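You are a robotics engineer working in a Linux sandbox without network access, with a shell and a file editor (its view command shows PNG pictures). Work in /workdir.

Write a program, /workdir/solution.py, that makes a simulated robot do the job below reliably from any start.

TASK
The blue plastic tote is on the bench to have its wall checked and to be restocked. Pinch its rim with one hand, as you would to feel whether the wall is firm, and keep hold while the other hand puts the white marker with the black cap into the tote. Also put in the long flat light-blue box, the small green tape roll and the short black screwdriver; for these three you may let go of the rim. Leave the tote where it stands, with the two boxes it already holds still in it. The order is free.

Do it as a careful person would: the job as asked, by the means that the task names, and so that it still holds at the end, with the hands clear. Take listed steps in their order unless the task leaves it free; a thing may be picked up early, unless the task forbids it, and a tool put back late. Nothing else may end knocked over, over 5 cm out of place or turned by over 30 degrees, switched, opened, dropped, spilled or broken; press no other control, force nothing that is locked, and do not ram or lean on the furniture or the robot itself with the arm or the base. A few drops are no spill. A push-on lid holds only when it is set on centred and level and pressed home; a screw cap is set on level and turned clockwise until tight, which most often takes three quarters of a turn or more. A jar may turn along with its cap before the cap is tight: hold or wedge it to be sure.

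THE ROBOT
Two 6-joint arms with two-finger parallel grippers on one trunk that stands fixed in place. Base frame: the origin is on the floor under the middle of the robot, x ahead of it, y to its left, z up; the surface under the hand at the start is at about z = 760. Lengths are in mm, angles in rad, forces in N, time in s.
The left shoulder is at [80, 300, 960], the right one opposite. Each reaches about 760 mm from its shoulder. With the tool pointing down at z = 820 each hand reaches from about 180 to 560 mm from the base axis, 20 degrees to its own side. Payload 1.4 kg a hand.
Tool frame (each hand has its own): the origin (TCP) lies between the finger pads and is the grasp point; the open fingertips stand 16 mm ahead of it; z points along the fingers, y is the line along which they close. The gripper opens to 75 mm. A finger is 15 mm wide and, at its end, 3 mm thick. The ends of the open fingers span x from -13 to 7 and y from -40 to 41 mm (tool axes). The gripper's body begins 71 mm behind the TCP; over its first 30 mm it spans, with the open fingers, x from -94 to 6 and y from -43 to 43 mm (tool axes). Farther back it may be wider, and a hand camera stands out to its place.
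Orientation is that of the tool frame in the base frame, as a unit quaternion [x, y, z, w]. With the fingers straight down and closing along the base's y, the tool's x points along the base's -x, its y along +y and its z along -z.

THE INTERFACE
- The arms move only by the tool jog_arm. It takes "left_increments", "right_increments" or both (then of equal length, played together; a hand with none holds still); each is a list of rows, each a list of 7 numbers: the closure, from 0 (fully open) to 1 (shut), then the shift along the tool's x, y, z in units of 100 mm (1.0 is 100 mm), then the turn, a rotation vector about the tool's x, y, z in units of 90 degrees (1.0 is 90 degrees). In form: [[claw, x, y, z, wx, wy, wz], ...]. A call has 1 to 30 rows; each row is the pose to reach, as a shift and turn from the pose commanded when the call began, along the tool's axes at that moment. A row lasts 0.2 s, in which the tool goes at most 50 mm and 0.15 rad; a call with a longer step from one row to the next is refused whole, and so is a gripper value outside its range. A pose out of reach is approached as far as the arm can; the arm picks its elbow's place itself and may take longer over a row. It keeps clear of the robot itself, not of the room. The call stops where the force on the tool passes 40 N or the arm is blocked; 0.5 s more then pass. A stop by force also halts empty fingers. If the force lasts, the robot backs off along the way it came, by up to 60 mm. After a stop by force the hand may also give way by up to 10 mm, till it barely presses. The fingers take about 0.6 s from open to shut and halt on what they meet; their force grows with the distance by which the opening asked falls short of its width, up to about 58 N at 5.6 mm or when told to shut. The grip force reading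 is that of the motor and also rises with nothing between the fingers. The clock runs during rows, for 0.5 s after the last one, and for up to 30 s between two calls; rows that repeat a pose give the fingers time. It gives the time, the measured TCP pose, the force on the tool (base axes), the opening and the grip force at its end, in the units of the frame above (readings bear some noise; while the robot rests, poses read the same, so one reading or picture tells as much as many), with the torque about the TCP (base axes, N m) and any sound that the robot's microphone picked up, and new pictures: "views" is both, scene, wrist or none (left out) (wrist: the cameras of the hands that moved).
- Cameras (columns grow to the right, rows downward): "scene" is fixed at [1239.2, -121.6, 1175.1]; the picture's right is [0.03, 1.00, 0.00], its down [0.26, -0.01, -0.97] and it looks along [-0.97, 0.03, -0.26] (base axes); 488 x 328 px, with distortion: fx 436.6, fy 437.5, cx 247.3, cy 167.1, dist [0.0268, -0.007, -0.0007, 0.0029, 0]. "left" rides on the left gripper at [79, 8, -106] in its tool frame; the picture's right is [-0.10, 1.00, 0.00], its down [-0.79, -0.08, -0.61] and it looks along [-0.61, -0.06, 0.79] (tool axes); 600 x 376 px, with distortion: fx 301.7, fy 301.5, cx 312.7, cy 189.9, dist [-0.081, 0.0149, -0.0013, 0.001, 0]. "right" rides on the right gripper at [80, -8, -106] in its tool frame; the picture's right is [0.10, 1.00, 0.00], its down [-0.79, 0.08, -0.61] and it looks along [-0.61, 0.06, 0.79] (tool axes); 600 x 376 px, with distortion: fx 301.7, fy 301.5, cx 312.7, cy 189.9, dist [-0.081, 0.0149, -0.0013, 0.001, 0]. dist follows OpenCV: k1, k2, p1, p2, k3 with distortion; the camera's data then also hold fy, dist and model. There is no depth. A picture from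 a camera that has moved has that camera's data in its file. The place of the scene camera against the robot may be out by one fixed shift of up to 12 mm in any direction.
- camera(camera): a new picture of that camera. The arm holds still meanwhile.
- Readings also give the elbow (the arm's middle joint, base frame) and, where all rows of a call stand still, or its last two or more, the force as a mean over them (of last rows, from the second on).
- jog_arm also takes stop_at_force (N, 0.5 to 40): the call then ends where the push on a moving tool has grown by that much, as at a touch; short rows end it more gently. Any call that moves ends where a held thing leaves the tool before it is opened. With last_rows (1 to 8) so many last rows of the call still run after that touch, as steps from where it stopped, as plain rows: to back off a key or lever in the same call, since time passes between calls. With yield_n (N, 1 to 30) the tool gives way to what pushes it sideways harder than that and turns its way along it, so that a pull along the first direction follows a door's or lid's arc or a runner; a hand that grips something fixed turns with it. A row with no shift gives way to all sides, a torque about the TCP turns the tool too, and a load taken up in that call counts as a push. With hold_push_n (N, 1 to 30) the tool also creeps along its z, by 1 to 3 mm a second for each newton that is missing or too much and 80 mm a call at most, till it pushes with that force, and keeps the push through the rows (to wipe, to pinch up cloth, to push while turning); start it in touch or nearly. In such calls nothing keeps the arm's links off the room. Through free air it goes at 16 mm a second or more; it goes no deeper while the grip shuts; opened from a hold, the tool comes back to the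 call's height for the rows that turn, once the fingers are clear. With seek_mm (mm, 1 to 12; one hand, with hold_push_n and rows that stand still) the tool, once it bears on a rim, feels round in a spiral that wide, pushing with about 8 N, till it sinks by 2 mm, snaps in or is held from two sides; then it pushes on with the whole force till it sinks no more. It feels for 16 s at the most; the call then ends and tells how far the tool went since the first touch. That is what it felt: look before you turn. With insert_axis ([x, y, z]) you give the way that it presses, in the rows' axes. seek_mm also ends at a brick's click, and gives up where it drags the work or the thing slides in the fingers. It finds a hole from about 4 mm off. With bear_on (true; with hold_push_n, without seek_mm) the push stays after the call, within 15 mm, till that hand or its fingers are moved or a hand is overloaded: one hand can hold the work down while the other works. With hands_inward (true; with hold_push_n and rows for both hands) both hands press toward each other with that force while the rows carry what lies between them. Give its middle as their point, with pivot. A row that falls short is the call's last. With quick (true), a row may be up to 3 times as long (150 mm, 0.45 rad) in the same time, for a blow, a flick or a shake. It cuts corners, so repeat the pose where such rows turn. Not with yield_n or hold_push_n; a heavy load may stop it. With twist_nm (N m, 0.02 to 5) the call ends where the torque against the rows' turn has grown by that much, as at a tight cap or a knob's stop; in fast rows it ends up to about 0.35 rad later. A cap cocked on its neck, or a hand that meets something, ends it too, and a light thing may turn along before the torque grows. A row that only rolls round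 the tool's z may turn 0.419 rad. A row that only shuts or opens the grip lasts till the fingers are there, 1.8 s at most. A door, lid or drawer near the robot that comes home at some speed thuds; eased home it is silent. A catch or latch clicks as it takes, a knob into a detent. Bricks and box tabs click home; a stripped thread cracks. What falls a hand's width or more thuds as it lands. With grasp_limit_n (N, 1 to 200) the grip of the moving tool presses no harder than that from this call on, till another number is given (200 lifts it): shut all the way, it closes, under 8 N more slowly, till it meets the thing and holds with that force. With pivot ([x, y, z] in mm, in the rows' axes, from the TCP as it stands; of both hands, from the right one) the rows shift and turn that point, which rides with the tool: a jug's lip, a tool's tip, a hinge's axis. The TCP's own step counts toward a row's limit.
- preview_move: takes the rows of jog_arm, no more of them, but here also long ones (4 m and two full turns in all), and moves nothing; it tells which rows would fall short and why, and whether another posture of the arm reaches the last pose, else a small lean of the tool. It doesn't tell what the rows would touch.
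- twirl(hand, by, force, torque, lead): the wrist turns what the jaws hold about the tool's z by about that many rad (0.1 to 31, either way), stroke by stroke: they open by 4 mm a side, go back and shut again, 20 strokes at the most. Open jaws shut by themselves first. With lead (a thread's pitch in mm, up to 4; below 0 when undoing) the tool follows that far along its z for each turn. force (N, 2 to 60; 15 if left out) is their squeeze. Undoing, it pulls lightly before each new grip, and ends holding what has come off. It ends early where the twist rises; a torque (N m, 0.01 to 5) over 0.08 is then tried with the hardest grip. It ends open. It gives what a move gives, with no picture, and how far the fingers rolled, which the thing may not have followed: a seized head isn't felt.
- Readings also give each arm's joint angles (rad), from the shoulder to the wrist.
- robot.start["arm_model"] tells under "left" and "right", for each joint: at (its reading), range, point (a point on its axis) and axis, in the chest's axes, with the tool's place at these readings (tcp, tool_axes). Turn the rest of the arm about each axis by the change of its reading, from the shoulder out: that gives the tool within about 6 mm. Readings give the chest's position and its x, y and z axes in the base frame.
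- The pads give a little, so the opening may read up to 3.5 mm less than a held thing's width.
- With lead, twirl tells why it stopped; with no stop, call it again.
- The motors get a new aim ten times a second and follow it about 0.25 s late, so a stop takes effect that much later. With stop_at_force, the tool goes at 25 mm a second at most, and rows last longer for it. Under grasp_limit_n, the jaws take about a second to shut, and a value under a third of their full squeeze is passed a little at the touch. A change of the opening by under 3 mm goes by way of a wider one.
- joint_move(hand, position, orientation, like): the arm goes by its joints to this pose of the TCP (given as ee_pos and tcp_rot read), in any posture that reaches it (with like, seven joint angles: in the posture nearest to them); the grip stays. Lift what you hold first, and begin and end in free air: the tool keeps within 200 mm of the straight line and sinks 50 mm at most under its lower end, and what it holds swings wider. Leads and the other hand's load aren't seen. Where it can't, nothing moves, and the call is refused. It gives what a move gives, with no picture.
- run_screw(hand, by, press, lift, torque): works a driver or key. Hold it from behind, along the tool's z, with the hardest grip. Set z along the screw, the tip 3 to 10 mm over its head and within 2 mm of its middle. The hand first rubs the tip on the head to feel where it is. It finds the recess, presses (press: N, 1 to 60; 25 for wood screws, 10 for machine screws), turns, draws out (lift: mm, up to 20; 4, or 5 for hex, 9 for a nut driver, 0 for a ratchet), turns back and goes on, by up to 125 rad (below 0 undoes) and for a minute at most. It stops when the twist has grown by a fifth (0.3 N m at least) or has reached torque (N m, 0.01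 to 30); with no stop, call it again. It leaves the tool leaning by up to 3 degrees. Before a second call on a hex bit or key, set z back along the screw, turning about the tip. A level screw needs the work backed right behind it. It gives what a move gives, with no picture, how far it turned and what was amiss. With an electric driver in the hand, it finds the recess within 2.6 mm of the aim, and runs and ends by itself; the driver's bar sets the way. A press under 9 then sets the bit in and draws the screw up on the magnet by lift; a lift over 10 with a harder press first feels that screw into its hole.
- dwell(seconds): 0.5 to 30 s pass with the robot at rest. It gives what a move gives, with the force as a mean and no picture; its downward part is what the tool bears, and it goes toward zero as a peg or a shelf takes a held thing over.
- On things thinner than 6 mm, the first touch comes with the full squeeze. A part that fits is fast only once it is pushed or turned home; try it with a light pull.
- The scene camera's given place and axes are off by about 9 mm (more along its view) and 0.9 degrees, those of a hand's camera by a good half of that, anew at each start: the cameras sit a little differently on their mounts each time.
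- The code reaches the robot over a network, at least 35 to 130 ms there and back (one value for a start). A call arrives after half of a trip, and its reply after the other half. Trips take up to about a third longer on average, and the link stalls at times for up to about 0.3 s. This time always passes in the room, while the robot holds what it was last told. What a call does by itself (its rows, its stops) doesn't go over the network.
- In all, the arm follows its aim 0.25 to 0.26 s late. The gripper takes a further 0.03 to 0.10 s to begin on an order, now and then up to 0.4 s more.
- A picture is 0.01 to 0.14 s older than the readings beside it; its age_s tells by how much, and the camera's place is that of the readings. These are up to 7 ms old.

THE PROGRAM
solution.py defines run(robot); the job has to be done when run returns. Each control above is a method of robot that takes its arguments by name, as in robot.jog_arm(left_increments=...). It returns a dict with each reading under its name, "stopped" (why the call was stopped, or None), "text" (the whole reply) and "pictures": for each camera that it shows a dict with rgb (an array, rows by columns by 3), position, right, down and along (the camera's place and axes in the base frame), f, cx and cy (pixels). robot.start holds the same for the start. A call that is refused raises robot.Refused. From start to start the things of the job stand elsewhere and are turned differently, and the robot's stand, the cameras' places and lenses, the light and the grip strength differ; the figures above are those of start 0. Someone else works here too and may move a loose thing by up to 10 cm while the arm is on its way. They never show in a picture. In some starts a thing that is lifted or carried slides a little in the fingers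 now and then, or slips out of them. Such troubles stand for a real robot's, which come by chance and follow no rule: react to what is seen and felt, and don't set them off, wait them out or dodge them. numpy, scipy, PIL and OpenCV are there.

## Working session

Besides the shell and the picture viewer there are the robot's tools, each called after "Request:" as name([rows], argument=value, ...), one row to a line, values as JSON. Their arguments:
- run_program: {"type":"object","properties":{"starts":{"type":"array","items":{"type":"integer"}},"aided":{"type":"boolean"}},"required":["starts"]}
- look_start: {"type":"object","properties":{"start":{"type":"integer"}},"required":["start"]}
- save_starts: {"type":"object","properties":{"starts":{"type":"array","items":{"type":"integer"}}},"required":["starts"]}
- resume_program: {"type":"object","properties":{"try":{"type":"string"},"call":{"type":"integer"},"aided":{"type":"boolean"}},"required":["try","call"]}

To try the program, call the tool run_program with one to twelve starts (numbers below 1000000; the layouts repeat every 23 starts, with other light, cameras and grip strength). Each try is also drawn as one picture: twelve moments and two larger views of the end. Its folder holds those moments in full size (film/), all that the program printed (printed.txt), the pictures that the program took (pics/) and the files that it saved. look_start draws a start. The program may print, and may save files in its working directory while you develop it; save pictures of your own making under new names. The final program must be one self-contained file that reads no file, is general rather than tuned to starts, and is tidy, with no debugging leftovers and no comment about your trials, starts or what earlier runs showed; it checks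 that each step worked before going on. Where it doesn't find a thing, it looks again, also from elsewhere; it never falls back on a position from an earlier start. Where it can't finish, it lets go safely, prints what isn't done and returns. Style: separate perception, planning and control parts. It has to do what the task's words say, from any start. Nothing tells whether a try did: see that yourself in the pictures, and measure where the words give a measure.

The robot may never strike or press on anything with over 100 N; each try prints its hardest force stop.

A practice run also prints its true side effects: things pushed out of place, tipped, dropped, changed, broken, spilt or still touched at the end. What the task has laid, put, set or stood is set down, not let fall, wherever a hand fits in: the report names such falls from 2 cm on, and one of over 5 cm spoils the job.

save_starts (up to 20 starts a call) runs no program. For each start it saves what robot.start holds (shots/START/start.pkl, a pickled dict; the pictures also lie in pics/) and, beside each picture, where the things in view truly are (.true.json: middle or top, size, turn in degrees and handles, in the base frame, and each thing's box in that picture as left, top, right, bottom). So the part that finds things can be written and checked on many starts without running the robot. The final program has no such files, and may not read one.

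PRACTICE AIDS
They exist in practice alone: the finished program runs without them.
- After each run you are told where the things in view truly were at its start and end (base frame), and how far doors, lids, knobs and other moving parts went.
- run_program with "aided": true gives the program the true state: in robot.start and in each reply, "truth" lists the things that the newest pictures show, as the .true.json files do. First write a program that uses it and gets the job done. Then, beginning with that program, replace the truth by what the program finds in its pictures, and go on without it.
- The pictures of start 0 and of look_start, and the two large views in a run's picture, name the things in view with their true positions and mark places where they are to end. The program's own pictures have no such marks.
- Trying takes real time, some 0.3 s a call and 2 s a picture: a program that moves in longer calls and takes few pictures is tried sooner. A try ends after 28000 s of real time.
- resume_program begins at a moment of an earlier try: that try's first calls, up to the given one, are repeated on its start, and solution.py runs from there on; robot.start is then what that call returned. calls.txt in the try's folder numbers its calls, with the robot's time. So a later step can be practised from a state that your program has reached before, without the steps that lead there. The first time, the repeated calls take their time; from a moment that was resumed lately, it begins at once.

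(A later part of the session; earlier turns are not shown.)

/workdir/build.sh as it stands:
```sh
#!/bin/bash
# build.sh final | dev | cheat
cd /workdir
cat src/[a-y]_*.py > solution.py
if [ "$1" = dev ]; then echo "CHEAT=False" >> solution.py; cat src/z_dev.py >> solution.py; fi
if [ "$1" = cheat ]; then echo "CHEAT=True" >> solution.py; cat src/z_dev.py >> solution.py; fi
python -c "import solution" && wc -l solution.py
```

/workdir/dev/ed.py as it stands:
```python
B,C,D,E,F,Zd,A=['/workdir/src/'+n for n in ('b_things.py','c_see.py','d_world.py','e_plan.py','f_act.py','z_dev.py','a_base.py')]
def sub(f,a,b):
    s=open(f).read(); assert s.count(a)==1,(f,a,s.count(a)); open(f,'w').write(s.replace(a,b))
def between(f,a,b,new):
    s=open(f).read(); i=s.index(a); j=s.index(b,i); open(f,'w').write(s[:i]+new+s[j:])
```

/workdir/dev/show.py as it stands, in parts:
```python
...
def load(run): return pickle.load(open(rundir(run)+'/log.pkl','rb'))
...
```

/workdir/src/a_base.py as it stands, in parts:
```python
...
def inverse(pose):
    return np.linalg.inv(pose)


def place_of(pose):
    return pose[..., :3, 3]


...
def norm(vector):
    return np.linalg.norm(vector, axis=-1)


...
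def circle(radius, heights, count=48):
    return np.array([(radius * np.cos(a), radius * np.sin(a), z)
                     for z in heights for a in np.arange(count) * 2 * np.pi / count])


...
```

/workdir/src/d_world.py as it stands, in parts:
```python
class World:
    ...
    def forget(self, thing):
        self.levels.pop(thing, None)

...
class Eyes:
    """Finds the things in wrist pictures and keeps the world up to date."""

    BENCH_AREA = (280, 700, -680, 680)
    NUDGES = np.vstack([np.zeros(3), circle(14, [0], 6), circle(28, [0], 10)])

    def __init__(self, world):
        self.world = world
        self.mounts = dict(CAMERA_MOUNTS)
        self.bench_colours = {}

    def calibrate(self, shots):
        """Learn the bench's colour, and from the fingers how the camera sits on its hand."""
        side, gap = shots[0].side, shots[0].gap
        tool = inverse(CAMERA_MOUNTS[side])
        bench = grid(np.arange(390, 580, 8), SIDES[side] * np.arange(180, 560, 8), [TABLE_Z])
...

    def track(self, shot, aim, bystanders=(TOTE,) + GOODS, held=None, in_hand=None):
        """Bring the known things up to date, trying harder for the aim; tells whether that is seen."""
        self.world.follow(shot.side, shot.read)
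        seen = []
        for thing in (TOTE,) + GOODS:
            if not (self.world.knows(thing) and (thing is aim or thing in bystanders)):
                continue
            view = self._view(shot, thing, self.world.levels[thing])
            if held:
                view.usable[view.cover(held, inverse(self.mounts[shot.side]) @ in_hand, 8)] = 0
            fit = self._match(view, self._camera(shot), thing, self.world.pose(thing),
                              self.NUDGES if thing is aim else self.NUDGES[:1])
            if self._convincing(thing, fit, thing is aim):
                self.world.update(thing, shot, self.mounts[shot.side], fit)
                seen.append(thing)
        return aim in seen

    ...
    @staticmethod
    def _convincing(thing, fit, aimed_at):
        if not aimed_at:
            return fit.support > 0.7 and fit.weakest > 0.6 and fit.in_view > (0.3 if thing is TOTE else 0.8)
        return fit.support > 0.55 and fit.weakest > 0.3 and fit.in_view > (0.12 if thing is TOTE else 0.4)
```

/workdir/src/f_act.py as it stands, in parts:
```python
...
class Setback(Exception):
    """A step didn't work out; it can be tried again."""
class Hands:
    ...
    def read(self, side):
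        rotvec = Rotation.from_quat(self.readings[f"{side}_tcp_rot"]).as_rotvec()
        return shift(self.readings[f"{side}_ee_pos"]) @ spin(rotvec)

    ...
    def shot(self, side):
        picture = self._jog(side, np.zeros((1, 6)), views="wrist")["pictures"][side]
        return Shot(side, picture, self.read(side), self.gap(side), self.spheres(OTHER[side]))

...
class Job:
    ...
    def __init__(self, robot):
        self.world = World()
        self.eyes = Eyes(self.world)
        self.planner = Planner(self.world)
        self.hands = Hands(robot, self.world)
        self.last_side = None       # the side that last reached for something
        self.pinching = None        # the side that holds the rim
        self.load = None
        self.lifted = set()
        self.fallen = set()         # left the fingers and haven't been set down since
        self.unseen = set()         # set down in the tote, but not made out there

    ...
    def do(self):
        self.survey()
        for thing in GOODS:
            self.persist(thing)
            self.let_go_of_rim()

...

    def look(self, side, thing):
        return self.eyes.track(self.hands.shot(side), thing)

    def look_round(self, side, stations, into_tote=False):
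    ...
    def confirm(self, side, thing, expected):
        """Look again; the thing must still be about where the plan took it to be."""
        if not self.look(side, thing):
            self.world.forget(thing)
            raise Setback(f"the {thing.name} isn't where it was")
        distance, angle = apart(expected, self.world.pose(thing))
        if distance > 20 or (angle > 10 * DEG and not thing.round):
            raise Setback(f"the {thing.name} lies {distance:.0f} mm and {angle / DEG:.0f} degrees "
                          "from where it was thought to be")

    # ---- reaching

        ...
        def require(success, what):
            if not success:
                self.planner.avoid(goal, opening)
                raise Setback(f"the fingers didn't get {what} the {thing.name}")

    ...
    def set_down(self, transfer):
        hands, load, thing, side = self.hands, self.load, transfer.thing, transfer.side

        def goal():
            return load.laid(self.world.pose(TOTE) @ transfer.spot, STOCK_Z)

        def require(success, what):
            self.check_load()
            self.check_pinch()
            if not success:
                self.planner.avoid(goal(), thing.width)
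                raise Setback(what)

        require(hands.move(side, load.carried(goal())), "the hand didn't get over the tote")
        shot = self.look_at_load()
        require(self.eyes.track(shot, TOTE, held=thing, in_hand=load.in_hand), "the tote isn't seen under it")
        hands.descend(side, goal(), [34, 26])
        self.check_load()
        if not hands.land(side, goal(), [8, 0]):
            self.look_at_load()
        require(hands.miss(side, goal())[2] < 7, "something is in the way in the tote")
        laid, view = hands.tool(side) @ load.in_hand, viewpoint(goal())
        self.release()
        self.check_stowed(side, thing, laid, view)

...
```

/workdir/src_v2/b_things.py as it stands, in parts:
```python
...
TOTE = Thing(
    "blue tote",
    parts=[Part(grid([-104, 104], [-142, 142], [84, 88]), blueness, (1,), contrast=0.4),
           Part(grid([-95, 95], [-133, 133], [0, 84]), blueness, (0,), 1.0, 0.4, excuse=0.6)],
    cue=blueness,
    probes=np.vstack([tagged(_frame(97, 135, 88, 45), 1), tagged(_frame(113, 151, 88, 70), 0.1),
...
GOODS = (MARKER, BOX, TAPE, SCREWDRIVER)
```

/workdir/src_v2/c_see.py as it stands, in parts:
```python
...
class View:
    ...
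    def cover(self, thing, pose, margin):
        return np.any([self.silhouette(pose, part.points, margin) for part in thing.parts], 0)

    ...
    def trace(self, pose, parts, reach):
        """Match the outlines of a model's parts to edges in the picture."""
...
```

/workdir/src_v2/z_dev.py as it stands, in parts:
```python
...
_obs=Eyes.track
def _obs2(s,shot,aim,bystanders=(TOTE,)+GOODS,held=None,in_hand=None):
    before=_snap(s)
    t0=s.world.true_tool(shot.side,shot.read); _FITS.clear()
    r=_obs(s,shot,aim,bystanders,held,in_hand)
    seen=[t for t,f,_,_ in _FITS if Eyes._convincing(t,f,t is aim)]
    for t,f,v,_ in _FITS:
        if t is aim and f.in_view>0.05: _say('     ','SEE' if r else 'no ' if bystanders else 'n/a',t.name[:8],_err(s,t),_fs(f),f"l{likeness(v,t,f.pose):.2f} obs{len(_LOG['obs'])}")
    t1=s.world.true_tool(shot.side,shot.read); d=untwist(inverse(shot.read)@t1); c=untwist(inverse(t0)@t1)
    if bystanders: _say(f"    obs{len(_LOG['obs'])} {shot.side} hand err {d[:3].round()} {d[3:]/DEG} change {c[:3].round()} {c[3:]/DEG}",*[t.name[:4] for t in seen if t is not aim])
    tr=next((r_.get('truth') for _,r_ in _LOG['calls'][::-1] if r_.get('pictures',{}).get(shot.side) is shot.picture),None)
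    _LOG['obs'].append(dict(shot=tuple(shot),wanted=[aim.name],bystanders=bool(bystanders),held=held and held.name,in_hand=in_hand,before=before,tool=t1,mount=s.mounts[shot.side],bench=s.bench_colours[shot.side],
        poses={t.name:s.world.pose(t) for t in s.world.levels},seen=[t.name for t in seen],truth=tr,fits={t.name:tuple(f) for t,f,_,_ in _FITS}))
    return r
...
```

View /workdir/dev/z.png

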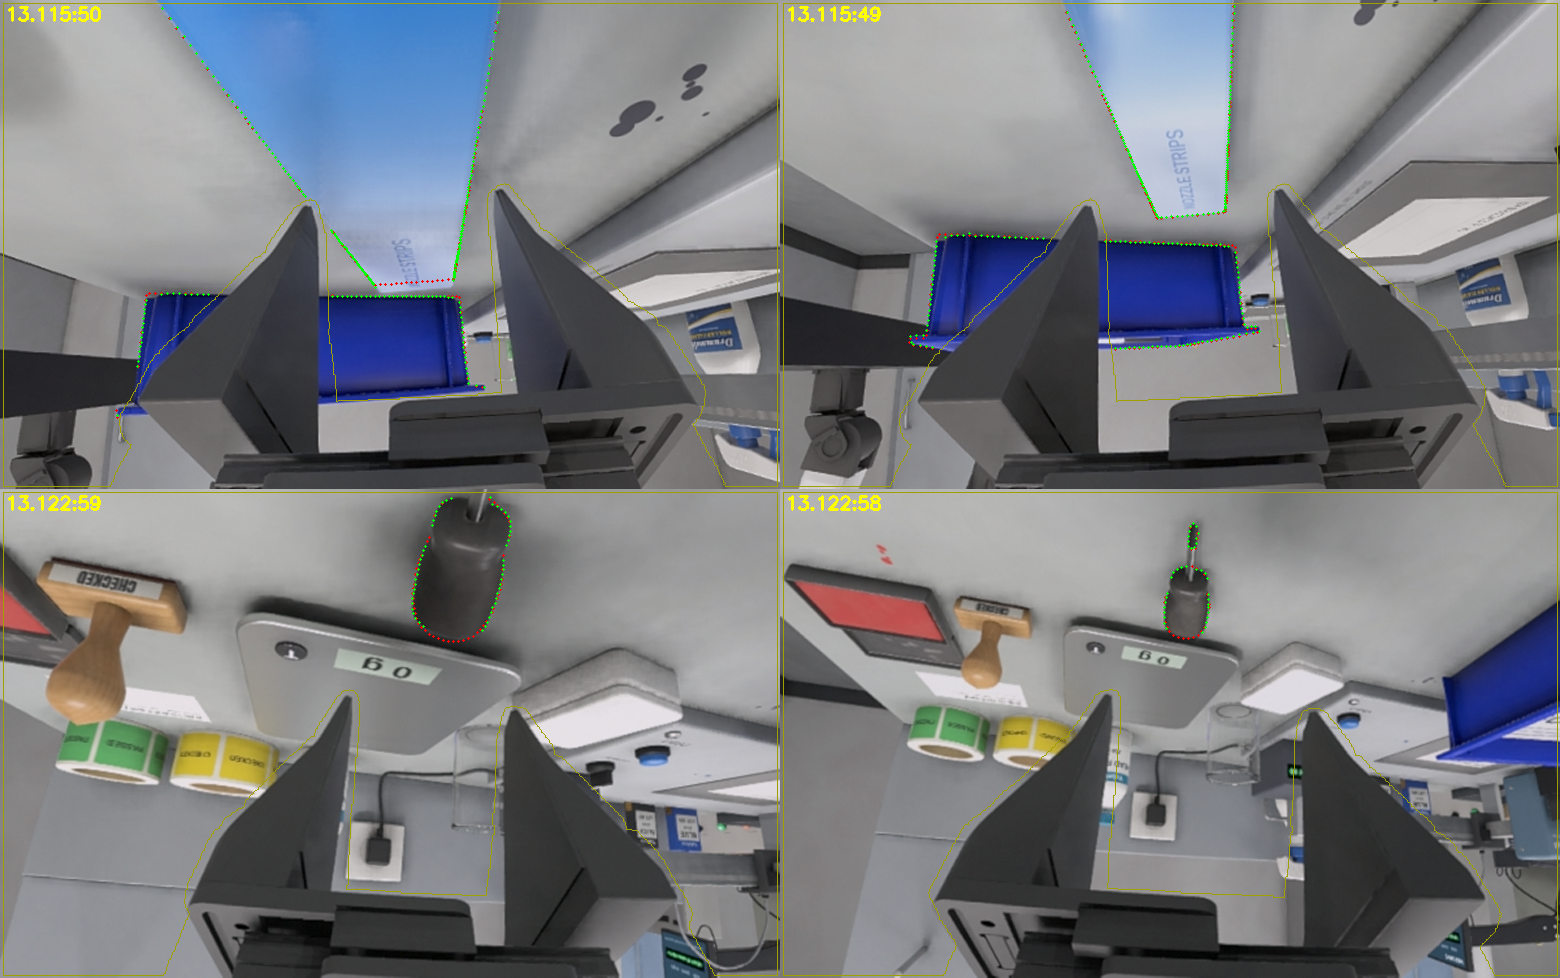

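```bash
cd /workdir; cat > dev/margins.py <<'EOF'
import re,glob,sys,collections,numpy as np
R=collections.defaultdict(list)
for d in sorted(sum([glob.glob(f'/workdir/runs/{int(r):03d}_*') for r in sys.argv[1:]],[])):
    for l in open(d+'/trace.txt'):
        m=re.match(r'\s+(SEE|no ) (.{6,8}?) at .* s([\d.]+) w([\d.]+) v([\d.]+) l([\d.]+) obs(\d+)',l)
        if m: R[m[2]].append((m[1],float(m[3]),float(m[4]),float(m[5]),d[-12:].replace('_start','.').lstrip('0')+':'+m[7]))
# drop survey sightings: those are refinements, not confirmations
for k,v in R.items():
    v=[x for x in v if int(x[4].split(':')[1])>=40]
    print(k,len(v))
    for i,n in ((1,'s'),(2,'w'),(3,'v')):
        print('  ',n,' '.join(f"{x[4]}{'!' if x[0]!='SEE' else ''}({x[1]:.2f},{x[2]:.2f},{x[3]:.2f})" for x in sorted([x for x in v if x[1]>0.35],key=lambda x:x[i])[:5]))
EOF
python dev/margins.py 9 10 13
```

```text
blue tot 159
   s 13.108:42(0.89,0.76,0.52) 13.115:42(0.89,0.83,0.48) 10.108:42(0.90,0.79,0.51) 9.104:51(0.91,0.90,0.20) 13.120:42(0.92,0.83,0.46)
   w 10.112:48(0.96,0.67,0.22) 13.121:42(0.97,0.71,0.41) 9.104:42(0.98,0.75,0.44) 10.109:42(0.97,0.75,0.41) 13.121:40(0.93,0.75,0.73)
   v 9.106:48(0.99,1.00,0.18) 9.104:51(0.91,0.90,0.20) 10.103:51(0.99,0.95,0.20) 9.101:61(0.99,1.00,0.21) 9.104:56(0.98,0.95,0.21)
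tape rol 111
   s 9.101:57(0.77,0.70,1.00) 9.102:63(0.84,0.50,1.00) 13.122:57(0.85,0.62,1.00) 13.117:63(0.87,0.68,1.00) 13.119:49(0.88,0.85,1.00)
   w 9.102:63(0.84,0.50,1.00) 13.122:57(0.85,0.62,1.00) 13.117:63(0.87,0.68,1.00) 9.101:57(0.77,0.70,1.00) 10.110:55(0.94,0.79,0.98)
   v 10.105:54!(0.99,1.00,0.36) 10.111:60(0.95,1.00,0.44) 10.111:59(0.99,1.00,0.90) 9.106:47(0.96,0.89,0.91) 10.103:55(0.99,1.00,0.91)
light-bl 159
   s 9.107:52(0.62,0.50,0.58) 9.107:49(0.64,0.50,0.89) 9.107:55(0.65,0.52,0.68) 9.107:51(0.66,0.51,0.84) 9.107:53(0.66,0.47,0.78)
   w 9.107:53(0.66,0.47,0.78) 9.107:49(0.64,0.50,0.89) 9.107:52(0.62,0.50,0.58) 9.107:51(0.66,0.51,0.84) 9.107:48(0.67,0.52,1.00)
   v 13.115:50!(0.99,1.00,0.38) 13.115:78!(0.98,0.98,0.38) 13.115:85!(0.99,1.00,0.38) 13.115:57!(0.99,1.00,0.39) 13.115:71!(0.99,1.00,0.39)
marker 104
   s 9.102:44!(0.38,0.22,0.99) 10.113:45(0.68,0.58,1.00) 13.118:45(0.71,0.55,1.00) 10.113:47(0.72,0.63,1.00) 9.102:45(0.74,0.58,0.91)
   w 9.102:44!(0.38,0.22,0.99) 13.118:45(0.71,0.55,1.00) 9.101:45(0.84,0.56,0.96) 9.102:53(0.76,0.56,1.00) 9.102:45(0.74,0.58,0.91)
   v 10.108:44(0.97,0.92,0.50) 13.117:45(0.96,0.96,0.53) 13.120:44(0.96,0.96,0.67) 9.104:44(0.96,0.96,0.68) 10.110:44(0.92,0.88,0.69)
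screwdri 135
   s 10.112:61(0.59,0.50,0.85) 13.120:60(0.60,0.50,1.00) 10.112:65(0.69,0.64,0.76) 10.112:58(0.70,0.56,1.00) 13.119:61(0.70,0.64,1.00)
   w 13.122:59!(0.76,0.22,0.59) 10.114:68(0.82,0.33,1.00) 13.116:62(0.74,0.36,1.00) 9.102:66(0.89,0.42,1.00) 10.108:64(0.82,0.42,0.69)
   v 9.106:61(0.87,0.86,0.45) 9.104:59(0.95,0.96,0.47) 13.122:63(0.83,0.83,0.48) 13.122:59!(0.76,0.22,0.59) 13.122:69(0.80,0.56,0.59)
```

```bash
cd /workdir; cat > /tmp/e3.py <<'EOF'
exec(open('/workdir/dev/ed.py').read())
sub(D,'''    NUDGES = np.vstack([np.zeros(3), circle(14, [0], 6), circle(28, [0], 10)])
''','''    NUDGES = np.vstack([np.zeros(3), circle(14, [0], 6), circle(28, [0], 10)])
    # What a fit must have to count as a sighting: support, weakest side, share in view.
    STRICT, FAIR, LENIENT = (0.7, 0.6, 0.8), (0.55, 0.3, 0.3), (0.45, 0.0, 0.15)
''')
sub(D,'''    def track(self, shot, aim, bystanders=(TOTE,) + GOODS, held=None, in_hand=None):
''','''    def track(self, shot, aim, bar=FAIR, bystanders=(TOTE,) + GOODS, load=None):
''')
sub(D,'''            if held:
                view.usable[view.cover(held, inverse(self.mounts[shot.side]) @ in_hand, 8)] = 0
''','''            if load:
                held = inverse(self.mounts[shot.side]) @ load.in_hand
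                view.usable[view.cover(load.transfer.thing, held, 8)] = 0
''')
sub(D,'''            if self._convincing(thing, fit, thing is aim):
''','''            if self._convincing(thing, fit, bar if thing is aim else self.STRICT):
''')
s=open(D).read(); i=s.index('    def _convincing(')
open(D,'w').write(s[:i]+'''    def _convincing(thing, fit, bar):
        in_view = fit.in_view * (2.6 if thing is TOTE else 1)   # a part of the tote will do
        return fit.support >= bar[0] and fit.weakest >= bar[1] and in_view >= bar[2]


''')
sub(F,'''        require(self.eyes.track(shot, TOTE, held=thing, in_hand=load.in_hand), "the tote isn't seen under it")
''','''        require(self.eyes.track(shot, TOTE, load=load), "the tote isn't seen under it")
''')
sub(F,'''    def look(self, side, thing):
        return self.eyes.track(self.hands.shot(side), thing)
''','''    def look(self, side, thing, bar=Eyes.FAIR):
        return self.eyes.track(self.hands.shot(side), thing, bar)
''')
sub(F,'''        """Look again; the thing must still be about where the plan took it to be."""
        if not self.look(side, thing):
            self.world.forget(thing)
            raise Setback(f"the {thing.name} isn't where it was")
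''','''        """Look again; the thing must still be about where the plan took it to be.

        If it was missed at this place before and then found here after all, a poorer sight will do.
        """
        hard_to_see = norm(place_of(expected) - self.missed_at.get(thing, np.inf)) < 20
        if not self.look(side, thing, Eyes.LENIENT if hard_to_see else Eyes.FAIR):
            self.missed_at[thing] = place_of(expected)
            self.world.forget(thing)
            raise Setback(f"the {thing.name} isn't seen where it was")
''')
sub(F,'''        self.lifted = set()
''','''        self.missed_at = {}
        self.lifted = set()
''')
sub(Zd,"def _obs2(s,shot,aim,bystanders=(TOTE,)+GOODS,held=None,in_hand=None):\n","def _obs2(s,shot,aim,bar=Eyes.FAIR,bystanders=(TOTE,)+GOODS,load=None):\n    held,in_hand=(load.transfer.thing,load.in_hand) if load else (None,None)\n")
sub(Zd,"r=_obs(s,shot,aim,bystanders,held,in_hand)","r=_obs(s,shot,aim,bar,bystanders,load)")
sub(Zd,"Eyes._convincing(t,f,t is aim)","Eyes._convincing(t,f,bar if t is aim else Eyes.STRICT)")
EOF
python /tmp/e3.py; ./build.sh dev; du -sh runs; df -h /workdir | tail -1
```

```text
1649 solution.py
1.6G	runs
/dev/vda        252G  3.1G   79G   4% /
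```

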